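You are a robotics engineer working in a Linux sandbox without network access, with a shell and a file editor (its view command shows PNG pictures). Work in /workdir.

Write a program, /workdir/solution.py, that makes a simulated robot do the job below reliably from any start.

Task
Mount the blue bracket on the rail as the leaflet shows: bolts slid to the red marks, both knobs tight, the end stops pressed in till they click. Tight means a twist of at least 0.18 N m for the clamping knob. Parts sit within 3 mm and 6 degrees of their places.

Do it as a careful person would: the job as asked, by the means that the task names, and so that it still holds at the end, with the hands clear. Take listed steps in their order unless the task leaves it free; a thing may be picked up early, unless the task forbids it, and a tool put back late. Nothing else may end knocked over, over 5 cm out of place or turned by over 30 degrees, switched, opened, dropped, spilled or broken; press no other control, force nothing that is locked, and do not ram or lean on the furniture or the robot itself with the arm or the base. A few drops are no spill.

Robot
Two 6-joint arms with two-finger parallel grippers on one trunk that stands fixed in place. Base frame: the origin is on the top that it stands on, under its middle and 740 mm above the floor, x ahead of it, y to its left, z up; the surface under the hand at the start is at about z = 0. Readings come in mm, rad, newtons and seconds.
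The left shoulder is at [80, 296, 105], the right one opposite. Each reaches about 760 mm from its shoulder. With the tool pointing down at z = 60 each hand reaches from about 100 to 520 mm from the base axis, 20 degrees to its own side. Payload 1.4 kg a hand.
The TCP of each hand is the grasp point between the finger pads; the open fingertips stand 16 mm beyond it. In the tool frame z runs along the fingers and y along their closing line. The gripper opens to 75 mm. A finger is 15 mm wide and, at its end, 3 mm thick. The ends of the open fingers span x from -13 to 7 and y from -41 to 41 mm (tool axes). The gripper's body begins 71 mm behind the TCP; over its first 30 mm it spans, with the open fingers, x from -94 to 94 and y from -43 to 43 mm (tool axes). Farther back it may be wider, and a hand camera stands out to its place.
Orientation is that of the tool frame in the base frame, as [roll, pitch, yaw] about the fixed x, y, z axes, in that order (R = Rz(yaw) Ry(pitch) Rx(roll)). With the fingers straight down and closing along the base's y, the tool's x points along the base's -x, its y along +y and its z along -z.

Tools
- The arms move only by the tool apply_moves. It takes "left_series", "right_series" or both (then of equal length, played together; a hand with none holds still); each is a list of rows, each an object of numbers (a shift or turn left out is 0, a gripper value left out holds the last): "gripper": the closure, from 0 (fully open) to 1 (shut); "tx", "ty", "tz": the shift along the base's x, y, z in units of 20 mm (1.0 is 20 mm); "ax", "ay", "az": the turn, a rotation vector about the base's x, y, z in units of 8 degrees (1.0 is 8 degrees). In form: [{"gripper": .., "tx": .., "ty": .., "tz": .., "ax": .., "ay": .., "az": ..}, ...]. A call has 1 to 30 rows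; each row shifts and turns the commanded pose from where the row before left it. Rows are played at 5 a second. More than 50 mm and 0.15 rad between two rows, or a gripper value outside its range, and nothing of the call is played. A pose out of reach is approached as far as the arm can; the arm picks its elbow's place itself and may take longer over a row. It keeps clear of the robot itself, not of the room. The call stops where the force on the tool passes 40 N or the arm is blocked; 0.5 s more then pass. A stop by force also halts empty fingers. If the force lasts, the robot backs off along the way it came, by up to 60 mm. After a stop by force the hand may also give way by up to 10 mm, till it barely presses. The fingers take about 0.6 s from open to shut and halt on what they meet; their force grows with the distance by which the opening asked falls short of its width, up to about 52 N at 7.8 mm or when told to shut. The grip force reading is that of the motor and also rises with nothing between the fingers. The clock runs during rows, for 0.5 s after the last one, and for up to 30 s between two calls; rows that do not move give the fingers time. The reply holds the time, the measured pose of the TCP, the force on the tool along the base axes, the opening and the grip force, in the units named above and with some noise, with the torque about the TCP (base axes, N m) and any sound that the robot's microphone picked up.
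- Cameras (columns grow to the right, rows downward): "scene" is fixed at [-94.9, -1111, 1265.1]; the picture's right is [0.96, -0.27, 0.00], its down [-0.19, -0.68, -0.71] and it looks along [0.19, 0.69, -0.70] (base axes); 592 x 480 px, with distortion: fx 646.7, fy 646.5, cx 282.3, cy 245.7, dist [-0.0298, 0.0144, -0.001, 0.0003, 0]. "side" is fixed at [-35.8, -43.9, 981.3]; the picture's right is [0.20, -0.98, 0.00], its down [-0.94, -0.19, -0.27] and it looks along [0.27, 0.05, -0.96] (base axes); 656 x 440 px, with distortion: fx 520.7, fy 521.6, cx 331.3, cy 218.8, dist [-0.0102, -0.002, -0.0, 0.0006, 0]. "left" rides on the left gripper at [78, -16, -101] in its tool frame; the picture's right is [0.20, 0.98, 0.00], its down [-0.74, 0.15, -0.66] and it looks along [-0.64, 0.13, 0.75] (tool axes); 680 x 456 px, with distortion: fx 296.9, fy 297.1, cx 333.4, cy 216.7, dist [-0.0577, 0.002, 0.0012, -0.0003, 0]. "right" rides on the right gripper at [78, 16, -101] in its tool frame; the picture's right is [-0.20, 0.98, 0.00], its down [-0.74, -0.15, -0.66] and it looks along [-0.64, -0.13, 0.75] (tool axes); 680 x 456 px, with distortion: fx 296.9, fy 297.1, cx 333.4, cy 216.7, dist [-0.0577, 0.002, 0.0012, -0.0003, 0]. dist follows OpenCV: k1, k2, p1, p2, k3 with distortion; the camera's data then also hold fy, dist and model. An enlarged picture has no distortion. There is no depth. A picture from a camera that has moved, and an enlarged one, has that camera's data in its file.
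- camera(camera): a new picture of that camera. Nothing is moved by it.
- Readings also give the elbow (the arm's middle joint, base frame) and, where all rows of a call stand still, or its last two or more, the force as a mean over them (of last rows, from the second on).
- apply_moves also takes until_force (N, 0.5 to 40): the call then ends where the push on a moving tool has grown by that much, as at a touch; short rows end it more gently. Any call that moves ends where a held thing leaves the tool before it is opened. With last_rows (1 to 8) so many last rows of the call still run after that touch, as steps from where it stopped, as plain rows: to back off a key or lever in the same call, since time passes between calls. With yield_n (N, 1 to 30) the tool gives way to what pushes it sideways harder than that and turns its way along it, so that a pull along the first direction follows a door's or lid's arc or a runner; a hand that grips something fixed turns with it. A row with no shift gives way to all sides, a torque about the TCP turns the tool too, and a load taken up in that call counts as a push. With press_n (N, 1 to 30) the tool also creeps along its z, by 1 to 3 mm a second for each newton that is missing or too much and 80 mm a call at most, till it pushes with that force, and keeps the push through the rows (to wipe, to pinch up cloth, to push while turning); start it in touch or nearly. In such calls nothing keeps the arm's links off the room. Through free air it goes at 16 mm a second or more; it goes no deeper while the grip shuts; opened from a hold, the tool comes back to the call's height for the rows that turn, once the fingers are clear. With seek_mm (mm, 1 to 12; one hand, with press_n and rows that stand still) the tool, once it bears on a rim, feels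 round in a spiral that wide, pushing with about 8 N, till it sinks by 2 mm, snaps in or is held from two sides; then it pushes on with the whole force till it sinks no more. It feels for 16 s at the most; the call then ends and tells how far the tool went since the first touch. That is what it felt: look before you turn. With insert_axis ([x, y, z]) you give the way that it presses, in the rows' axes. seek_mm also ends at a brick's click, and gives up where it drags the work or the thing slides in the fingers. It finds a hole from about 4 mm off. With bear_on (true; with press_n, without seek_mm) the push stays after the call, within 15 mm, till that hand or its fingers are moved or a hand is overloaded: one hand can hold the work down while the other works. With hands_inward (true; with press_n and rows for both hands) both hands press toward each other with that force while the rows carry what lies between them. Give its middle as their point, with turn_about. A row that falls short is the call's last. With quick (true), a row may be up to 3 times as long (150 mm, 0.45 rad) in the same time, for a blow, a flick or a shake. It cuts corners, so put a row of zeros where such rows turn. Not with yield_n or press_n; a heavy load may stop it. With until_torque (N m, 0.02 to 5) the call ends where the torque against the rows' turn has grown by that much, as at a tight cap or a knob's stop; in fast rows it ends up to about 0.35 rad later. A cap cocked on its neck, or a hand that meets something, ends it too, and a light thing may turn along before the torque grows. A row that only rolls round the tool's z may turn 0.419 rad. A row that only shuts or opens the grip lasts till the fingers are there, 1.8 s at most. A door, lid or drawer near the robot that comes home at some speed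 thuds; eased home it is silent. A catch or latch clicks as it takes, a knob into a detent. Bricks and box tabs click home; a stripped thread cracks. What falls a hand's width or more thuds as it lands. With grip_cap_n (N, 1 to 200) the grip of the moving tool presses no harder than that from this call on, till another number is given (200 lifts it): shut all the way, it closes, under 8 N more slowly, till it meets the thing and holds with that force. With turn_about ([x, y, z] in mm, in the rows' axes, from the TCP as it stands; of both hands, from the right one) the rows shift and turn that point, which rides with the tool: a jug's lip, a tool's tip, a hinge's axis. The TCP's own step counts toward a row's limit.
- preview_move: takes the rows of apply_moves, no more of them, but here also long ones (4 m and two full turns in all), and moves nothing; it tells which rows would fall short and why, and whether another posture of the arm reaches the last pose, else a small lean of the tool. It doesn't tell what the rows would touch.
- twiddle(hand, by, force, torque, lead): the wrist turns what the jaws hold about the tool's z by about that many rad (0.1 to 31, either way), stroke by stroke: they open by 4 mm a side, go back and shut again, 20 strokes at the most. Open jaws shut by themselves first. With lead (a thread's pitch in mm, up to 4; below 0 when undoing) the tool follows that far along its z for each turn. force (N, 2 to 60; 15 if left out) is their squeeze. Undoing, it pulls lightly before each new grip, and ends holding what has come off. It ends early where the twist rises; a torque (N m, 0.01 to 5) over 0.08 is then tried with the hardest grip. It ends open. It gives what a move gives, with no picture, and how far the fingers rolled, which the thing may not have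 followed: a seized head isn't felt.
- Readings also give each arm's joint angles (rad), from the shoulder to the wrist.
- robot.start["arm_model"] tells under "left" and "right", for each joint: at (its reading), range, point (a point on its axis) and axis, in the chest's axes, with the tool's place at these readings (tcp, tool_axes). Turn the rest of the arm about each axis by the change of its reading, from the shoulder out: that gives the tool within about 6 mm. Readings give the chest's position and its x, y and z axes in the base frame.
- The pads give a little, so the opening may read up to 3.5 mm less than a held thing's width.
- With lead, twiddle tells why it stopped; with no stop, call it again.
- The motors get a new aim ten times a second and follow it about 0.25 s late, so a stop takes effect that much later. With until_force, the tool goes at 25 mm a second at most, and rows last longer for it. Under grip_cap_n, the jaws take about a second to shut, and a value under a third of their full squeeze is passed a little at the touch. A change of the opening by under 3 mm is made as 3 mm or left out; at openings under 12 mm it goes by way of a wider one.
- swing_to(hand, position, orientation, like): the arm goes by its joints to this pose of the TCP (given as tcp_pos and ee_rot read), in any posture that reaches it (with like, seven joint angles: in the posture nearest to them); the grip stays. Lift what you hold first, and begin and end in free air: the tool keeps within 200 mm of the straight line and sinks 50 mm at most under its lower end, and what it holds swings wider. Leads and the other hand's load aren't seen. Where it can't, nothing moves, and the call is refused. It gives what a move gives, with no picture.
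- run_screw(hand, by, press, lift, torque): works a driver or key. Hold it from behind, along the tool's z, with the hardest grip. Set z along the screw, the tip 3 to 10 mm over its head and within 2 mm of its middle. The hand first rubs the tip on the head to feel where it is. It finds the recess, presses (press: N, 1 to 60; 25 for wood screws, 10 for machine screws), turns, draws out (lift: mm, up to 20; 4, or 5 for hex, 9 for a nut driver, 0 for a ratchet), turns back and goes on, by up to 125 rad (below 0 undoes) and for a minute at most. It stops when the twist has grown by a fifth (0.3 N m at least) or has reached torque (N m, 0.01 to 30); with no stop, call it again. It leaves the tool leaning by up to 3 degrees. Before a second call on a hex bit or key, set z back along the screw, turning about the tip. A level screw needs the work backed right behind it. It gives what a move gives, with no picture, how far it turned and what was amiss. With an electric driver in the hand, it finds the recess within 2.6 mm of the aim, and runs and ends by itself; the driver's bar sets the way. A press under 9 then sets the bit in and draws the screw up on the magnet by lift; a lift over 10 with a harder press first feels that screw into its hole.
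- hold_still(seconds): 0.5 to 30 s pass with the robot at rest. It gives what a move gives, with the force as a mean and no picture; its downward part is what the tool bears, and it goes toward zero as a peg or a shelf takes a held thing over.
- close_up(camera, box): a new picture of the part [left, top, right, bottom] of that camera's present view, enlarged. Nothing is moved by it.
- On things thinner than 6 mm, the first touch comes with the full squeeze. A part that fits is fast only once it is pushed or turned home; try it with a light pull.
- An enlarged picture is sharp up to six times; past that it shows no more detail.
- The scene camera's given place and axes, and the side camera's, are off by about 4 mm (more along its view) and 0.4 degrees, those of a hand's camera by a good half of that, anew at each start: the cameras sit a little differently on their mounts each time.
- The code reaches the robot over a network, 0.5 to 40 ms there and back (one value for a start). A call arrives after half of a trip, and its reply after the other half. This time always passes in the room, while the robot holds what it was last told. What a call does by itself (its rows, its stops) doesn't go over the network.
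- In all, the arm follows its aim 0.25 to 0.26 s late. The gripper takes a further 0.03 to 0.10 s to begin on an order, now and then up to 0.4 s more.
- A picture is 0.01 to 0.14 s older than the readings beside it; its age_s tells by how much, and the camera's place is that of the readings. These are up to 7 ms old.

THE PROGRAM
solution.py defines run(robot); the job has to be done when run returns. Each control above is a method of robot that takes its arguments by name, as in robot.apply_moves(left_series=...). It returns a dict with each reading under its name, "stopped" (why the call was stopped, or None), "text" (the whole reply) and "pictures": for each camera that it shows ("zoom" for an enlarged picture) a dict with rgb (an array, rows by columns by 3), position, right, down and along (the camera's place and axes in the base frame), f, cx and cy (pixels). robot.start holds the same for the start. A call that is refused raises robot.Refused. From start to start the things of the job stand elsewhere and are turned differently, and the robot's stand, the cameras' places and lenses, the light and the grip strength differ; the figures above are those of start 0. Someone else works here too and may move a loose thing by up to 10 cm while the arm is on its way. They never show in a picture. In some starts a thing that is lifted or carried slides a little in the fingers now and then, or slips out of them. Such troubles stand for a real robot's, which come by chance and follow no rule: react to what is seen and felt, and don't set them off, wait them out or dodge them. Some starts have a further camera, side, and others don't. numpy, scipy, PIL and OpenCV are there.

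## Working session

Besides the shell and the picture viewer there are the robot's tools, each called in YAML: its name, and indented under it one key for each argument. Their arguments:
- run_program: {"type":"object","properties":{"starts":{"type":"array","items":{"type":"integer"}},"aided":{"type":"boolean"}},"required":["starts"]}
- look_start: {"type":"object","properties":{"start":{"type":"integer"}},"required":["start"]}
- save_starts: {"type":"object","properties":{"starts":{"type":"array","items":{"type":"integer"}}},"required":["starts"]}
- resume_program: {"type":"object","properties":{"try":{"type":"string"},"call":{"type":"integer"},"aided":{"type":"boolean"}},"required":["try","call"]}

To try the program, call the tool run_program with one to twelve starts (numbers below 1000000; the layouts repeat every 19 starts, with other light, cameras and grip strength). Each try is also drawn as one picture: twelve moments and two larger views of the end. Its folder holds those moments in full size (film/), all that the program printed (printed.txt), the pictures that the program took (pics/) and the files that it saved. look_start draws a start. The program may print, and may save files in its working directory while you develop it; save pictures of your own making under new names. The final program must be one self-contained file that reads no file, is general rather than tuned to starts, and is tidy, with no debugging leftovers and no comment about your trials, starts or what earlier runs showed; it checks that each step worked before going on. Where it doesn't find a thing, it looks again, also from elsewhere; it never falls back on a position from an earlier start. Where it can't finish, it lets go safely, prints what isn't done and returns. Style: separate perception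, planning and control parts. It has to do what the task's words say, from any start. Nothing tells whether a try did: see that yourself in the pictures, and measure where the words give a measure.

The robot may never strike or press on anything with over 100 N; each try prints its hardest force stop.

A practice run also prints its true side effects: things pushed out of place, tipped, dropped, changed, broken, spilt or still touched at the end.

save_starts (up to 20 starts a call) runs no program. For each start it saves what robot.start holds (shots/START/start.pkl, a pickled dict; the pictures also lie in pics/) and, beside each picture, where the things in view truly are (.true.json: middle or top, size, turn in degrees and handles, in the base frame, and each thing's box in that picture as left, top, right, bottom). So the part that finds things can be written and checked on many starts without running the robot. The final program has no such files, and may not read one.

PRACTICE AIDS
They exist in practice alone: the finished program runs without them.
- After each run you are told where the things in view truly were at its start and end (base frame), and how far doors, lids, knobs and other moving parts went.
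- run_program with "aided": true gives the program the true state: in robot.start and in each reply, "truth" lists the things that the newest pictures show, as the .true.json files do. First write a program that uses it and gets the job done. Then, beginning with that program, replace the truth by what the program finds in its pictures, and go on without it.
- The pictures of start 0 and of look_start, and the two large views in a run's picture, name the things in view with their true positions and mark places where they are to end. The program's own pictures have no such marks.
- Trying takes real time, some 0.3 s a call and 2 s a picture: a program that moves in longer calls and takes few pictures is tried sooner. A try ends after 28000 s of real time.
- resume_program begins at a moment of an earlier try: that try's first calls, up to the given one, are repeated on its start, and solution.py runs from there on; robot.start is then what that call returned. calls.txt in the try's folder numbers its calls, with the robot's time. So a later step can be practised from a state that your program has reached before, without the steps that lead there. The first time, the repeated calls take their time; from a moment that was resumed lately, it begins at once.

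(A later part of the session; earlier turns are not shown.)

run_program:
  starts: [58,59,62,63,64,65,66,67,68,69,70,71]

```text
start 58: the program ran to its end; ended at 2933 s after 1649 calls; force stops 0; side effects: none; picture: runs/032_start58/film.png
truly, at the start (base frame, mm): slotted rail middle [213.0, -6.0, 27.0], turned -28.0 degrees; angle bracket middle [343.0, -158.0, 33.0], turned -172.0 degrees; short slot bolt middle [305.0, 405.0, 6.0], turned -90.0 degrees; gold washer middle [220.0, 299.0, 23.0], turned -98.0 degrees; short slot bolt middle [288.0, 154.0, 6.0], turned -84.0 degrees; gold washer middle [210.0, 230.0, 23.0], turned -98.0 degrees; clamping knob middle [217.0, -176.0, 24.0], turned -108.0 degrees; end stop middle [237.0, -315.0, 24.0], turned -90.0 degrees; clamping knob middle [225.0, -239.0, 24.0], turned -90.0 degrees; end stop middle [338.0, -326.0, 15.0], turned 0.0 degrees; bracket board middle [265.0, -240.0, 10.0], turned -90.0 degrees; short bolt board middle [248.0, 285.0, 12.0], turned -98.0 degrees; rail leaflet middle [556.0, 114.0, 133.0], turned -80.0 degrees
truly, at the end (base frame, mm): slotted rail middle [213.0, -6.0, 27.0], turned -28.0 degrees; angle bracket middle [216.0, -1.0, 77.0], turned -28.0 degrees; short slot bolt middle [180.0, 11.0, 59.0], turned -32.0 degrees; gold washer middle [247.0, -24.0, 61.0], turned 52.0 degrees; short slot bolt middle [247.0, -24.0, 59.0], turned 148.0 degrees; gold washer middle [180.0, 11.0, 61.0], turned 90.0 degrees; clamping knob middle [247.0, -24.0, 75.0], turned -92.0 degrees; end stop middle [144.0, 31.0, 58.0], turned -27.0 degrees; clamping knob middle [180.0, 11.0, 75.0], turned 22.0 degrees; end stop middle [341.0, -326.0, 13.0], turned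 0.0 degrees; blue cloth middle [135.0, -682.0, 20.0], its own corners [[141.0, -562.0, 1.0], [179.0, -674.0, 3.0], [58.0, -740.0, 1.0], [79.0, -615.0, 1.0]], 29% lying open; short bolt board middle [248.0, 285.0, 12.0], turned -98.0 degrees; bracket board middle [264.0, -240.0, 10.0], turned -90.0 degrees
Trouble: no way to take the end stop
Trouble: no way to take the end stop
Trouble: no way to take the end stop
Trouble: no way to take the end stop
Trouble: no way to take the end stop
Trouble: no way to take the end stop
Trouble: no way to take the end stop
Trouble: no way to take the end stop
Trouble: no way to take the end stop
Trouble: no way to take the end stop
Trouble: no way to take the end stop
Trouble: no way to take the end stop
Trouble: no way to take the end stop
Trouble: no way to take the end stop
Trouble: no way to take the end stop
Trouble: no way to take the end stop
Trouble: no way to take the end stop
Trouble: no way to take the end stop
Trouble: no way to take the end stop
Trouble: no way to take the end stop
Trouble: no way to take the end stop
Trouble: no way to take the end stop
Trouble: no way to take the end stop
Trouble: no way to take the end stop
Trouble: no way to take the end stop
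Trouble: no way to take the end stop
Not done: end stop at the rail's second end

start 59: the program ran to its end; ended at 1887 s after 1163 calls; force stops 0; side effects: none; picture: runs/032_start59/film.png
truly, at the start (base frame, mm): slotted rail middle [234.0, -8.0, 27.0], turned 5.0 degrees; angle bracket middle [297.0, -205.0, 35.0], turned -90.0 degrees; short slot bolt middle [284.0, 217.0, 28.0], turned 81.0 degrees; gold washer middle [227.0, 318.0, 23.0], turned -106.0 degrees; short slot bolt middle [355.0, 305.0, 6.0], turned 163.0 degrees; gold washer middle [208.0, 250.0, 23.0], turned -106.0 degrees; clamping knob middle [142.0, -172.0, 14.0], turned -173.0 degrees; end stop middle [237.0, -315.0, 24.0], turned -90.0 degrees; clamping knob middle [207.0, -214.0, 24.0], turned -65.0 degrees; end stop middle [297.0, -315.0, 24.0], turned -90.0 degrees; short bolt board middle [253.0, 300.0, 12.0], turned -106.0 degrees; bracket board middle [265.0, -240.0, 10.0], turned -90.0 degrees; rail leaflet middle [514.0, 116.0, 133.0], turned -96.0 degrees
truly, at the end (base frame, mm): slotted rail middle [234.0, -8.0, 27.0], turned 5.0 degrees; angle bracket middle [233.0, -2.0, 77.0], turned 5.0 degrees; short slot bolt middle [272.0, -4.0, 59.0], turned 1.0 degrees; gold washer middle [198.0, -11.0, 61.0], turned 60.0 degrees; short slot bolt middle [197.0, -11.0, 59.0], turned 1.0 degrees; gold washer middle [272.0, -4.0, 61.0], turned 67.0 degrees; clamping knob middle [197.0, -11.0, 75.0], turned 44.0 degrees; end stop middle [312.0, -1.0, 58.0], turned 5.0 degrees; clamping knob middle [272.0, -4.0, 75.0], turned -35.0 degrees; end stop middle [156.0, -15.0, 58.0], turned 5.0 degrees; blue cloth middle [135.0, -682.0, 20.0], its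 own corners [[141.0, -562.0, 1.0], [179.0, -674.0, 3.0], [58.0, -740.0, 1.0], [79.0, -615.0, 1.0]], 29% lying open; short bolt board middle [253.0, 300.0, 12.0], turned -106.0 degrees; bracket board middle [265.0, -240.0, 10.0], turned -90.0 degrees
Trouble: the left arm stopped: out of reach
The bracket is mounted: both knobs are tight and both end stops have clicked.

start 62: the program ran to its end; ended at 1727 s after 1074 calls; force stops 0; side effects: none; picture: runs/032_start62/film.png
truly, at the start (base frame, mm): slotted rail middle [215.0, 2.0, 27.0], turned -17.0 degrees; angle bracket middle [338.0, -167.0, 34.0], turned -2.0 degrees; short slot bolt middle [255.0, 206.0, 28.0], turned 153.0 degrees; gold washer middle [230.0, 320.0, 23.0], turned -99.0 degrees; short slot bolt middle [217.0, 372.0, 28.0], turned 31.0 degrees; gold washer middle [219.0, 251.0, 23.0], turned -99.0 degrees; clamping knob middle [230.0, -183.0, 24.0], turned 83.0 degrees; end stop middle [237.0, -315.0, 24.0], turned -90.0 degrees; clamping knob middle [225.0, -239.0, 24.0], turned -90.0 degrees; end stop middle [297.0, -315.0, 24.0], turned -90.0 degrees; short bolt board middle [258.0, 306.0, 12.0], turned -99.0 degrees; bracket board middle [265.0, -240.0, 10.0], turned -90.0 degrees; rail leaflet middle [518.0, 116.0, 133.0], turned -106.0 degrees
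truly, at the end (base frame, mm): slotted rail middle [215.0, 2.0, 27.0], turned -17.0 degrees; angle bracket middle [217.0, 8.0, 77.0], turned -17.0 degrees; short slot bolt middle [253.0, -9.0, 59.0], turned 159.0 degrees; gold washer middle [179.0, 13.0, 61.0], turned 66.0 degrees; short slot bolt middle [179.0, 13.0, 59.0], turned -21.0 degrees; gold washer middle [253.0, -9.0, 61.0], turned 74.0 degrees; clamping knob middle [253.0, -9.0, 75.0], turned 137.0 degrees; end stop middle [140.0, 25.0, 58.0], turned -17.0 degrees; clamping knob middle [179.0, 13.0, 75.0], turned 92.0 degrees; end stop middle [290.0, -21.0, 58.0], turned -17.0 degrees; blue cloth middle [135.0, -682.0, 20.0], its own corners [[141.0, -562.0, 1.0], [179.0, -674.0, 3.0], [58.0, -740.0, 1.0], [79.0, -615.0, 1.0]], 29% lying open; short bolt board middle [258.0, 306.0, 12.0], turned -99.0 degrees; bracket board middle [265.0, -240.0, 10.0], turned -90.0 degrees
The bracket is mounted: both knobs are tight and both end stops have clicked.

start 63: the program ran to its end; ended at 2015 s after 1292 calls; force stops 0; side effects: none; picture: runs/032_start63/film.png
truly, at the start (base frame, mm): slotted rail middle [268.0, -78.0, 27.0], turned 149.0 degrees; angle bracket middle [332.0, -296.0, 35.0], turned -134.0 degrees; short slot bolt middle [247.0, 306.0, 6.0], turned -49.0 degrees; gold washer middle [236.0, 180.0, 23.0], turned -74.0 degrees; short slot bolt middle [202.0, 232.0, 28.0], turned -101.0 degrees; gold washer middle [255.0, 113.0, 23.0], turned -74.0 degrees; clamping knob middle [225.0, -271.0, 24.0], turned -90.0 degrees; end stop middle [237.0, -415.0, 24.0], turned -90.0 degrees; clamping knob middle [227.0, -354.0, 24.0], turned -81.0 degrees; end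 stop middle [297.0, -415.0, 24.0], turned -90.0 degrees; bracket board middle [265.0, -340.0, 10.0], turned -90.0 degrees; short bolt board middle [268.0, 179.0, 12.0], turned -74.0 degrees; rail leaflet middle [555.0, -87.0, 133.0], turned -84.0 degrees
truly, at the end (base frame, mm): slotted rail middle [268.0, -78.0, 27.0], turned 149.0 degrees; angle bracket middle [264.0, -82.0, 77.0], turned 149.0 degrees; short slot bolt middle [235.0, -58.0, 59.0], turned -35.0 degrees; gold washer middle [300.0, -97.0, 61.0], turned 13.0 degrees; short slot bolt middle [301.0, -97.0, 59.0], turned -35.0 degrees; gold washer middle [234.0, -58.0, 61.0], turned 78.0 degrees; clamping knob middle [235.0, -58.0, 75.0], turned 39.0 degrees; end stop middle [335.0, -118.0, 58.0], turned -31.0 degrees; clamping knob middle [301.0, -97.0, 75.0], turned 36.0 degrees; end stop middle [201.0, -38.0, 58.0], turned -31.0 degrees; blue cloth middle [135.0, -782.0, 20.0], its own corners [[141.0, -662.0, 1.0], [179.0, -774.0, 3.0], [58.0, -840.0, 1.0], [79.0, -715.0, 1.0]], 29% lying open; bracket board middle [265.0, -340.0, 10.0], turned -90.0 degrees; short bolt board middle [268.0, 179.0, 12.0], turned -74.0 degrees
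The bracket is mounted: both knobs are tight and both end stops have clicked.

start 64: the program ran to its end; ended at 1901 s after 1169 calls; force stops 0; side effects: none; picture: runs/032_start64/film.png
truly, at the start (base frame, mm): slotted rail middle [192.0, -2.0, 27.0], turned -40.0 degrees; angle bracket middle [297.0, -205.0, 35.0], turned -90.0 degrees; short slot bolt middle [339.0, 339.0, 9.0], turned -73.0 degrees; gold washer middle [209.0, 323.0, 23.0], turned -67.0 degrees; short slot bolt middle [266.0, 323.0, 28.0], turned -173.0 degrees; gold washer middle [236.0, 258.0, 23.0], turned -67.0 degrees; clamping knob middle [225.0, -171.0, 24.0], turned -90.0 degrees; end stop middle [237.0, -315.0, 24.0], turned -90.0 degrees; clamping knob middle [238.0, -260.0, 24.0], turned -114.0 degrees; end stop middle [297.0, -315.0, 24.0], turned -90.0 degrees; bracket board middle [265.0, -240.0, 10.0], turned -90.0 degrees; short bolt board middle [241.0, 325.0, 12.0], turned -67.0 degrees; rail leaflet middle [542.0, 110.0, 133.0], turned -103.0 degrees; left tub board middle [460.0, 395.0, -229.0], turned -90.0 degrees
truly, at the end (base frame, mm): slotted rail middle [192.0, -2.0, 27.0], turned -40.0 degrees; angle bracket middle [195.0, 3.0, 77.0], turned -40.0 degrees; short slot bolt middle [221.0, -27.0, 59.0], turned -44.0 degrees; gold washer middle [162.0, 24.0, 61.0], turned -165.0 degrees; short slot bolt middle [162.0, 23.0, 59.0], turned -44.0 degrees; gold washer middle [222.0, -27.0, 61.0], turned 104.0 degrees; clamping knob middle [221.0, -27.0, 75.0], turned -30.0 degrees; end stop middle [251.0, -52.0, 58.0], turned -41.0 degrees; clamping knob middle [162.0, 23.0, 75.0], turned -45.0 degrees; end stop middle [133.0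, 49.0, 58.0], turned -40.0 degrees; blue cloth middle [135.0, -682.0, 20.0], its own corners [[141.0, -562.0, 1.0], [179.0, -674.0, 3.0], [58.0, -740.0, 1.0], [79.0, -615.0, 1.0]], 29% lying open; short bolt board middle [240.0, 326.0, 12.0], turned -67.0 degrees; bracket board middle [265.0, -240.0, 10.0], turned -90.0 degrees
Trouble: the end stop isn't where it was
The bracket is mounted: both knobs are tight and both end stops have clicked.

start 65: the program ran to its end; ended at 2223 s after 1412 calls; force stops 0; side effects: none; picture: runs/032_start65/film.png
truly, at the start (base frame, mm): slotted rail middle [242.0, 42.0, 27.0], turned 176.0 degrees; angle bracket middle [296.0, -122.0, 35.0], turned -91.0 degrees; short slot bolt middle [312.0, 478.0, 28.0], turned -96.0 degrees; gold washer middle [263.0, 389.0, 23.0], turned -70.0 degrees; short slot bolt middle [310.0, 433.0, 28.0], turned 7.0 degrees; gold washer middle [287.0, 323.0, 23.0], turned -70.0 degrees; clamping knob middle [154.0, -60.0, 12.0], turned 53.0 degrees; end stop middle [233.0, -231.0, 24.0], turned -91.0 degrees; clamping knob middle [223.0, -155.0, 24.0], turned -91.0 degrees; end stop middle [345.0, -232.0, 7.0], turned -6.0 degrees; short bolt board middle [295.0, 390.0, 12.0], turned -70.0 degrees; rail leaflet middle [531.0, 122.0, 133.0], turned -88.0 degrees; bracket board middle [263.0, -157.0, 10.0], turned -91.0 degrees; blue cloth middle [135.0, -582.0, 20.0], its own corners [[141.0, -462.0, 1.0], [179.0, -574.0, 3.0], [58.0, -640.0, 1.0], [79.0, -515.0, 1.0]], 29% lying open
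truly, at the end (base frame, mm): slotted rail middle [242.0, 42.0, 27.0], turned 176.0 degrees; angle bracket middle [242.0, 36.0, 77.0], turned 177.0 degrees; short slot bolt middle [279.0, 40.0, 59.0], turned 172.0 degrees; gold washer middle [205.0, 44.0, 61.0], turned -76.0 degrees; short slot bolt middle [204.0, 44.0, 59.0], turned 172.0 degrees; gold washer middle [279.0, 39.0, 61.0], turned -82.0 degrees; clamping knob middle [204.0, 44.0, 75.0], turned 91.0 degrees; end stop middle [164.0, 47.0, 58.0], turned -4.0 degrees; clamping knob middle [279.0, 40.0, 75.0], turned -31.0 degrees; end stop middle [320.0, 37.0, 58.0], turned 176.0 degrees; blue cloth middle [135.0, -582.0, 20.0], its own corners [[141.0, -462.0, 1.0], [179.0, -574.0, 3.0], [58.0, -640.0, 1.0], [79.0, -515.0, 1.0]], 29% lying open; short bolt board middle [295.0, 390.0, 12.0], turned -70.0 degrees
Trouble: the right arm stopped: out of reach
Trouble: no clear way for the right arm
Trouble: no clear way for the right arm
Trouble: the right arm stopped: out of reach
Trouble: the end stop isn't where it was
The bracket is mounted: both knobs are tight and both end stops have clicked.

start 66: the program ran to its end; ended at 1835 s after 1110 calls; force stops 0; side effects: none; picture: runs/032_start66/film.png
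truly, at the start (base frame, mm): slotted rail middle [197.0, 31.0, 27.0], turned -4.0 degrees; angle bracket middle [297.0, -205.0, 35.0], turned -90.0 degrees; short slot bolt middle [277.0, 386.0, 28.0], turned 77.0 degrees; gold washer middle [207.0, 324.0, 23.0], turned -92.0 degrees; short slot bolt middle [294.0, 244.0, 28.0], turned -92.0 degrees; gold washer middle [205.0, 254.0, 23.0], turned -92.0 degrees; clamping knob middle [225.0, -171.0, 24.0], turned -90.0 degrees; end stop middle [237.0, -315.0, 24.0], turned -90.0 degrees; clamping knob middle [230.0, -261.0, 24.0], turned 47.0 degrees; end stop middle [322.0, -305.0, 19.0], turned 11.0 degrees; bracket board middle [265.0, -240.0, 10.0], turned -90.0 degrees; short bolt board middle [237.0, 313.0, 12.0], turned -92.0 degrees; rail leaflet middle [544.0, 32.0, 133.0], turned -87.0 degrees
truly, at the end (base frame, mm): slotted rail middle [197.0, 31.0, 27.0], turned -4.0 degrees; angle bracket middle [199.0, 37.0, 77.0], turned -4.0 degrees; short slot bolt middle [160.0, 33.0, 59.0], turned -7.0 degrees; gold washer middle [235.0, 28.0, 61.0], turned 61.0 degrees; short slot bolt middle [235.0, 29.0, 59.0], turned 172.0 degrees; gold washer middle [160.0, 33.0, 61.0], turned 77.0 degrees; clamping knob middle [160.0, 33.0, 75.0], turned -23.0 degrees; end stop middle [119.0, 36.0, 58.0], turned 176.0 degrees; clamping knob middle [235.0, 29.0, 75.0], turned -179.0 degrees; end stop middle [275.0, 26.0, 58.0], turned -4.0 degrees; blue cloth middle [135.0, -682.0, 20.0], its own corners [[141.0, -563.0, 1.0], [179.0, -674.0, 2.0], [58.0, -740.0, 1.0], [79.0, -615.0, 1.0]], 29% lying open; short bolt board middle [237.0, 313.0, 12.0], turned -92.0 degrees; bracket board middle [265.0, -240.0, 10.0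], turned -90.0 degrees
The bracket is mounted: both knobs are tight and both end stops have clicked.

start 67: the program ran to its end; ended at 1901 s after 1174 calls; force stops 0; side effects: none; picture: runs/032_start67/film.png
truly, at the start (base frame, mm): slotted rail middle [200.0, -19.0, 27.0], turned 170.0 degrees; angle bracket middle [288.0, -193.0, 35.0], turned 73.0 degrees; short slot bolt middle [271.0, 310.0, 28.0], turned 152.0 degrees; gold washer middle [182.0, 327.0, 23.0], turned -83.0 degrees; short slot bolt middle [236.0, 395.0, 28.0], turned -170.0 degrees; gold washer middle [190.0, 258.0, 23.0], turned -83.0 degrees; clamping knob middle [175.0, -171.0, 24.0], turned -90.0 degrees; end stop middle [187.0, -315.0, 24.0], turned -90.0 degrees; clamping knob middle [185.0, -226.0, 24.0], turned 149.0 degrees; end stop middle [288.0, -307.0, 15.0], turned 0.0 degrees; short bolt board middle [213.0, 321.0, 12.0], turned -83.0 degrees; bracket board middle [215.0, -240.0, 10.0], turned -90.0 degrees; rail leaflet middle [527.0, -2.0, 133.0], turned -86.0 degrees
truly, at the end (base frame, mm): slotted rail middle [200.0, -19.0, 27.0], turned 170.0 degrees; angle bracket middle [200.0, -24.0, 77.0], turned 170.0 degrees; short slot bolt middle [236.0, -25.0, 59.0], turned -14.0 degrees; gold washer middle [235.0, -26.0, 61.0], turned -113.0 degrees; short slot bolt middle [163.0, -12.0, 59.0], turned 166.0 degrees; gold washer middle [163.0, -13.0, 61.0], turned 1.0 degrees; clamping knob middle [163.0, -12.0, 75.0], turned -51.0 degrees; end stop middle [277.0, -33.0, 58.0], turned -10.0 degrees; clamping knob middle [236.0, -25.0, 75.0], turned -101.0 degrees; end stop middle [123.0, -5.0, 58.0], turned 171.0 degrees; blue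 cloth middle [85.0, -682.0, 20.0], its own corners [[91.0, -562.0, 1.0], [129.0, -674.0, 3.0], [8.0, -740.0, 1.0], [29.0, -615.0, 1.0]], 29% lying open; short bolt board middle [213.0, 321.0, 12.0], turned -83.0 degrees; bracket board middle [215.0, -240.0, 10.0], turned -90.0 degrees
The bracket is mounted: both knobs are tight and both end stops have clicked.

start 68: the program ran to its end; ended at 2182 s after 1383 calls; force stops 0; side effects: none; picture: runs/032_start68/film.png
truly, at the start (base frame, mm): slotted rail middle [273.0, 28.0, 27.0], turned 14.0 degrees; angle bracket middle [320.0, -130.0, 35.0], turned 45.0 degrees; short slot bolt middle [212.0, 405.0, 28.0], turned -167.0 degrees; gold washer middle [232.0, 324.0, 23.0], turned -79.0 degrees; short slot bolt middle [327.0, 246.0, 28.0], turned -158.0 degrees; gold washer middle [245.0, 255.0, 23.0], turned -79.0 degrees; clamping knob middle [209.0, -91.0, 24.0], turned -95.0 degrees; end stop middle [237.0, -265.0, 24.0], turned -90.0 degrees; clamping knob middle [225.0, -189.0, 24.0], turned -90.0 degrees; end stop middle [326.0, -262.0, 19.0], turned 18.0 degrees; short bolt board middle [263.0, 320.0, 12.0], turned -79.0 degrees; bracket board middle [265.0, -190.0, 10.0], turned -90.0 degrees; rail leaflet middle [576.0, 96.0, 133.0], turned -91.0 degrees; blue cloth middle [135.0, -632.0, 20.0], its own corners [[141.0, -512.0, 1.0], [179.0, -624.0, 3.0], [58.0, -690.0, 1.0], [79.0, -565.0, 1.0]], 29% lying open
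truly, at the end (base frame, mm): slotted rail middle [273.0, 28.0, 27.0], turned 14.0 degrees; angle bracket middle [271.0, 33.0, 77.0], turned 14.0 degrees; gold washer middle [237.0, 19.0, 61.0], turned 104.0 degrees; short slot bolt middle [308.0, 37.0, 59.0], turned 10.0 degrees; gold washer middle [308.0, 36.0, 61.0], turned 158.0 degrees; clamping knob middle [237.0, 19.0, 75.0], turned -85.0 degrees; end stop middle [349.0, 46.0, 58.0], turned -166.0 degrees; clamping knob middle [308.0, 37.0, 75.0], turned 4.0 degrees; end stop middle [197.0, 10.0, 58.0], turned 13.0 degrees; blue cloth middle [135.0, -632.0, 20.0], its own corners [[141.0, -512.0, 1.0], [179.0, -624.0, 3.0], [58.0, -690.0, 1.0], [79.0, -565.0, 1.0]], 29% lying open; short bolt board middle [263.0, 320.0, 12.0], turned -79.0 degrees; bracket board middle [265.0, -190.0, 10.0], turned -90.0 degrees
Trouble: the right arm fell short
The bracket is mounted: both knobs are tight and both end stops have clicked.

start 69: the program ran to its end; ended at 1694 s after 1095 calls; force stops 0; side effects: none; picture: runs/032_start69/film.png
truly, at the start (base frame, mm): slotted rail middle [245.0, -14.0, 27.0], turned 149.0 degrees; angle bracket middle [297.0, -205.0, 35.0], turned -90.0 degrees; short slot bolt middle [289.0, 185.0, 28.0], turned 91.0 degrees; gold washer middle [234.0, 294.0, 23.0], turned -100.0 degrees; short slot bolt middle [284.0, 329.0, 28.0], turned 172.0 degrees; gold washer middle [222.0, 225.0, 23.0], turned -100.0 degrees; clamping knob middle [190.0, -149.0, 12.0], turned -155.0 degrees; end stop middle [237.0, -315.0, 24.0], turned -90.0 degrees; clamping knob middle [225.0, -239.0, 24.0], turned -90.0 degrees; end stop middle [297.0, -315.0, 24.0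], turned -90.0 degrees; short bolt board middle [262.0, 279.0, 12.0], turned -100.0 degrees; bracket board middle [265.0, -240.0, 10.0], turned -90.0 degrees; rail leaflet middle [554.0, 33.0, 133.0], turned -87.0 degrees
truly, at the end (base frame, mm): slotted rail middle [245.0, -14.0, 27.0], turned 149.0 degrees; angle bracket middle [242.0, -18.0, 77.0], turned 149.0 degrees; short slot bolt middle [279.0, -34.0, 59.0], turned 145.0 degrees; gold washer middle [212.0, 5.0, 61.0], turned -113.0 degrees; short slot bolt middle [212.0, 5.0, 59.0], turned 146.0 degrees; gold washer middle [278.0, -34.0, 61.0], turned -65.0 degrees; clamping knob middle [212.0, 5.0, 75.0], turned -45.0 degrees; end stop middle [178.0, 26.0, 58.0], turned -31.0 degrees; clamping knob middle [279.0, -34.0, 75.0], turned 14.0 degrees; end stop middle [312.0, -54.0, 58.0], turned 149.0 degrees; blue cloth middle [135.0, -682.0, 20.0], its own corners [[141.0, -562.0, 1.0], [179.0, -674.0, 3.0], [58.0, -740.0, 1.0], [79.0, -615.0, 1.0]], 29% lying open; short bolt board middle [262.0, 279.0, 12.0], turned -101.0 degrees; bracket board middle [266.0, -240.0, 10.0], turned -90.0 degrees
The bracket is mounted: both knobs are tight and both end stops have clicked.

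start 70: the program ran to its end; ended at 2076 s after 1331 calls; force stops 0; side effects: none; picture: runs/032_start70/film.png
truly, at the start (base frame, mm): slotted rail middle [236.0, 40.0, 27.0], turned -4.0 degrees; angle bracket middle [325.0, -260.0, 35.0], turned 139.0 degrees; short slot bolt middle [326.0, 254.0, 28.0], turned 96.0 degrees; gold washer middle [238.0, 246.0, 23.0], turned -87.0 degrees; short slot bolt middle [223.0, 111.0, 6.0], turned -90.0 degrees; gold washer middle [242.0, 176.0, 23.0], turned -87.0 degrees; clamping knob middle [184.0, -192.0, 15.0], turned -90.0 degrees; end stop middle [237.0, -365.0, 24.0], turned -90.0 degrees; clamping knob middle [225.0, -289.0, 24.0], turned -90.0 degrees; end stop middle [297.0, -365.0, 24.0], turned -90.0 degrees; bracket board middle [265.0, -290.0, 10.0], turned -90.0 degrees; short bolt board middle [269.0, 238.0, 12.0], turned -87.0 degrees; rail leaflet middle [532.0, -20.0, 133.0], turned -99.0 degrees
truly, at the end (base frame, mm): slotted rail middle [236.0, 40.0, 27.0], turned -4.0 degrees; angle bracket middle [236.0, 46.0, 77.0], turned -4.0 degrees; short slot bolt middle [198.0, 43.0, 59.0], turned -8.0 degrees; gold washer middle [274.0, 38.0, 61.0], turned 118.0 degrees; short slot bolt middle [274.0, 37.0, 59.0], turned 172.0 degrees; gold washer middle [198.0, 43.0, 61.0], turned 133.0 degrees; clamping knob middle [198.0, 43.0, 75.0], turned -94.0 degrees; end stop middle [158.0, 45.0, 58.0], turned 177.0 degrees; clamping knob middle [274.0, 37.0, 75.0], turned 97.0 degrees; end stop middle [314.0, 35.0, 58.0], turned -4.0 degrees; blue cloth middle [135.0, -732.0, 20.0], its own corners [[141.0, -612.0, 1.0], [179.0, -724.0, 3.0], [58.0, -790.0, 1.0],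 [79.0, -665.0, 1.0]], 29% lying open; bracket board middle [265.0, -290.0, 10.0], turned -90.0 degrees; short bolt board middle [269.0, 238.0, 12.0], turned -87.0 degrees
The bracket is mounted: both knobs are tight and both end stops have clicked.

start 71: the program ran to its end; ended at 1817 s after 1266 calls; force stops 0; side effects: none; picture: runs/032_start71/film.png
truly, at the start (base frame, mm): slotted rail middle [279.0, -21.0, 27.0], turned -179.0 degrees; angle bracket middle [297.0, -205.0, 35.0], turned -90.0 degrees; short slot bolt middle [258.0, 322.0, 28.0], turned -139.0 degrees; gold washer middle [231.0, 285.0, 23.0], turned -95.0 degrees; short slot bolt middle [261.0, 362.0, 28.0], turned -140.0 degrees; gold washer middle [225.0, 215.0, 23.0], turned -95.0 degrees; clamping knob middle [208.0, -182.0, 24.0], turned -92.0 degrees; end stop middle [237.0, -315.0, 24.0], turned -90.0 degrees; clamping knob middle [225.0, -239.0, 24.0], turned -90.0 degrees; end stop middle [297.0, -315.0, 24.0], turned -90.0 degrees; short bolt board middle [261.0, 272.0, 12.0], turned -95.0 degrees; bracket board middle [265.0, -240.0, 10.0], turned -90.0 degrees; rail leaflet middle [554.0, 100.0, 133.0], turned -87.0 degrees
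truly, at the end (base frame, mm): slotted rail middle [279.0, -21.0, 27.0], turned -179.0 degrees; angle bracket middle [279.0, -26.0, 77.0], turned -179.0 degrees; short slot bolt middle [317.0, -20.0, 59.0], turned 177.0 degrees; gold washer middle [240.0, -22.0, 61.0], turned -115.0 degrees; short slot bolt middle [240.0, -22.0, 59.0], turned -3.0 degrees; gold washer middle [317.0, -20.0, 61.0], turned -77.0 degrees; clamping knob middle [240.0, -22.0, 75.0], turned -56.0 degrees; end stop middle [357.0, -20.0, 58.0], turned 1.0 degrees; clamping knob middle [317.0, -20.0, 75.0], turned 38.0 degrees; end stop middle [201.0, -22.0, 58.0], turned 1.0 degrees; blue cloth middle [135.0, -682.0, 20.0], its own corners [[141.0, -562.0, 1.0], [179.0, -674.0, 3.0], [58.0, -740.0, 1.0], [79.0, -615.0, 1.0]], 29% lying open; short bolt board middle [261.0, 272.0, 12.0], turned -95.0 degrees; bracket board middle [265.0, -240.0, 10.0], turned -90.0 degrees
The bracket is mounted: both knobs are tight and both end stops have clicked.
```

```bash
cd /workdir && cmp solution.py build/final.py && ls runs/032_start58 && ls runs/032_start58/pics | wc -l && ls runs/032_start58/pics | tail -12 && tail -30 runs/032_start58/calls.txt | cut -c1-220
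```

```text
calls.txt
film
film.png
pics
printed.txt
solution.py
880
972_left.json
972_left.png
973_zoom.json
973_zoom.png
981_left.json
981_left.png
982_zoom.json
982_zoom.png
990_left.json
990_left.png
991_zoom.json
991_zoom.png
1620 2861.4 s apply_moves
1621 2863.2 s apply_moves
1622 2865.0 s apply_moves
1623 2866.8 s apply_moves
1624 2868.6 s apply_moves
1625 2870.3 s apply_moves
1626 2871.8 s apply_moves
1627 2875.6 s apply_moves
1628 2875.6 s camera
1629 2879.5 s apply_moves
1630 2879.6 s camera
1631 2879.7 s close_up
1632 2894.6 s apply_moves
1633 2897.8 s apply_moves
1634 2897.8 s close_up
1635 2901.7 s apply_moves
1636 2904.5 s apply_moves
1637 2907.2 s apply_moves
1638 2909.6 s apply_moves
1639 2911.3 s apply_moves
1640 2913.1 s apply_moves
1641 2914.8 s apply_moves
1642 2916.5 s apply_moves
1643 2918.3 s apply_moves
1644 2920.0 s apply_moves
1645 2921.6 s apply_moves
1646 2925.4 s apply_moves
1647 2925.4 s camera
1648 2927.5 s apply_moves
1649 2932.9 s apply_moves
```

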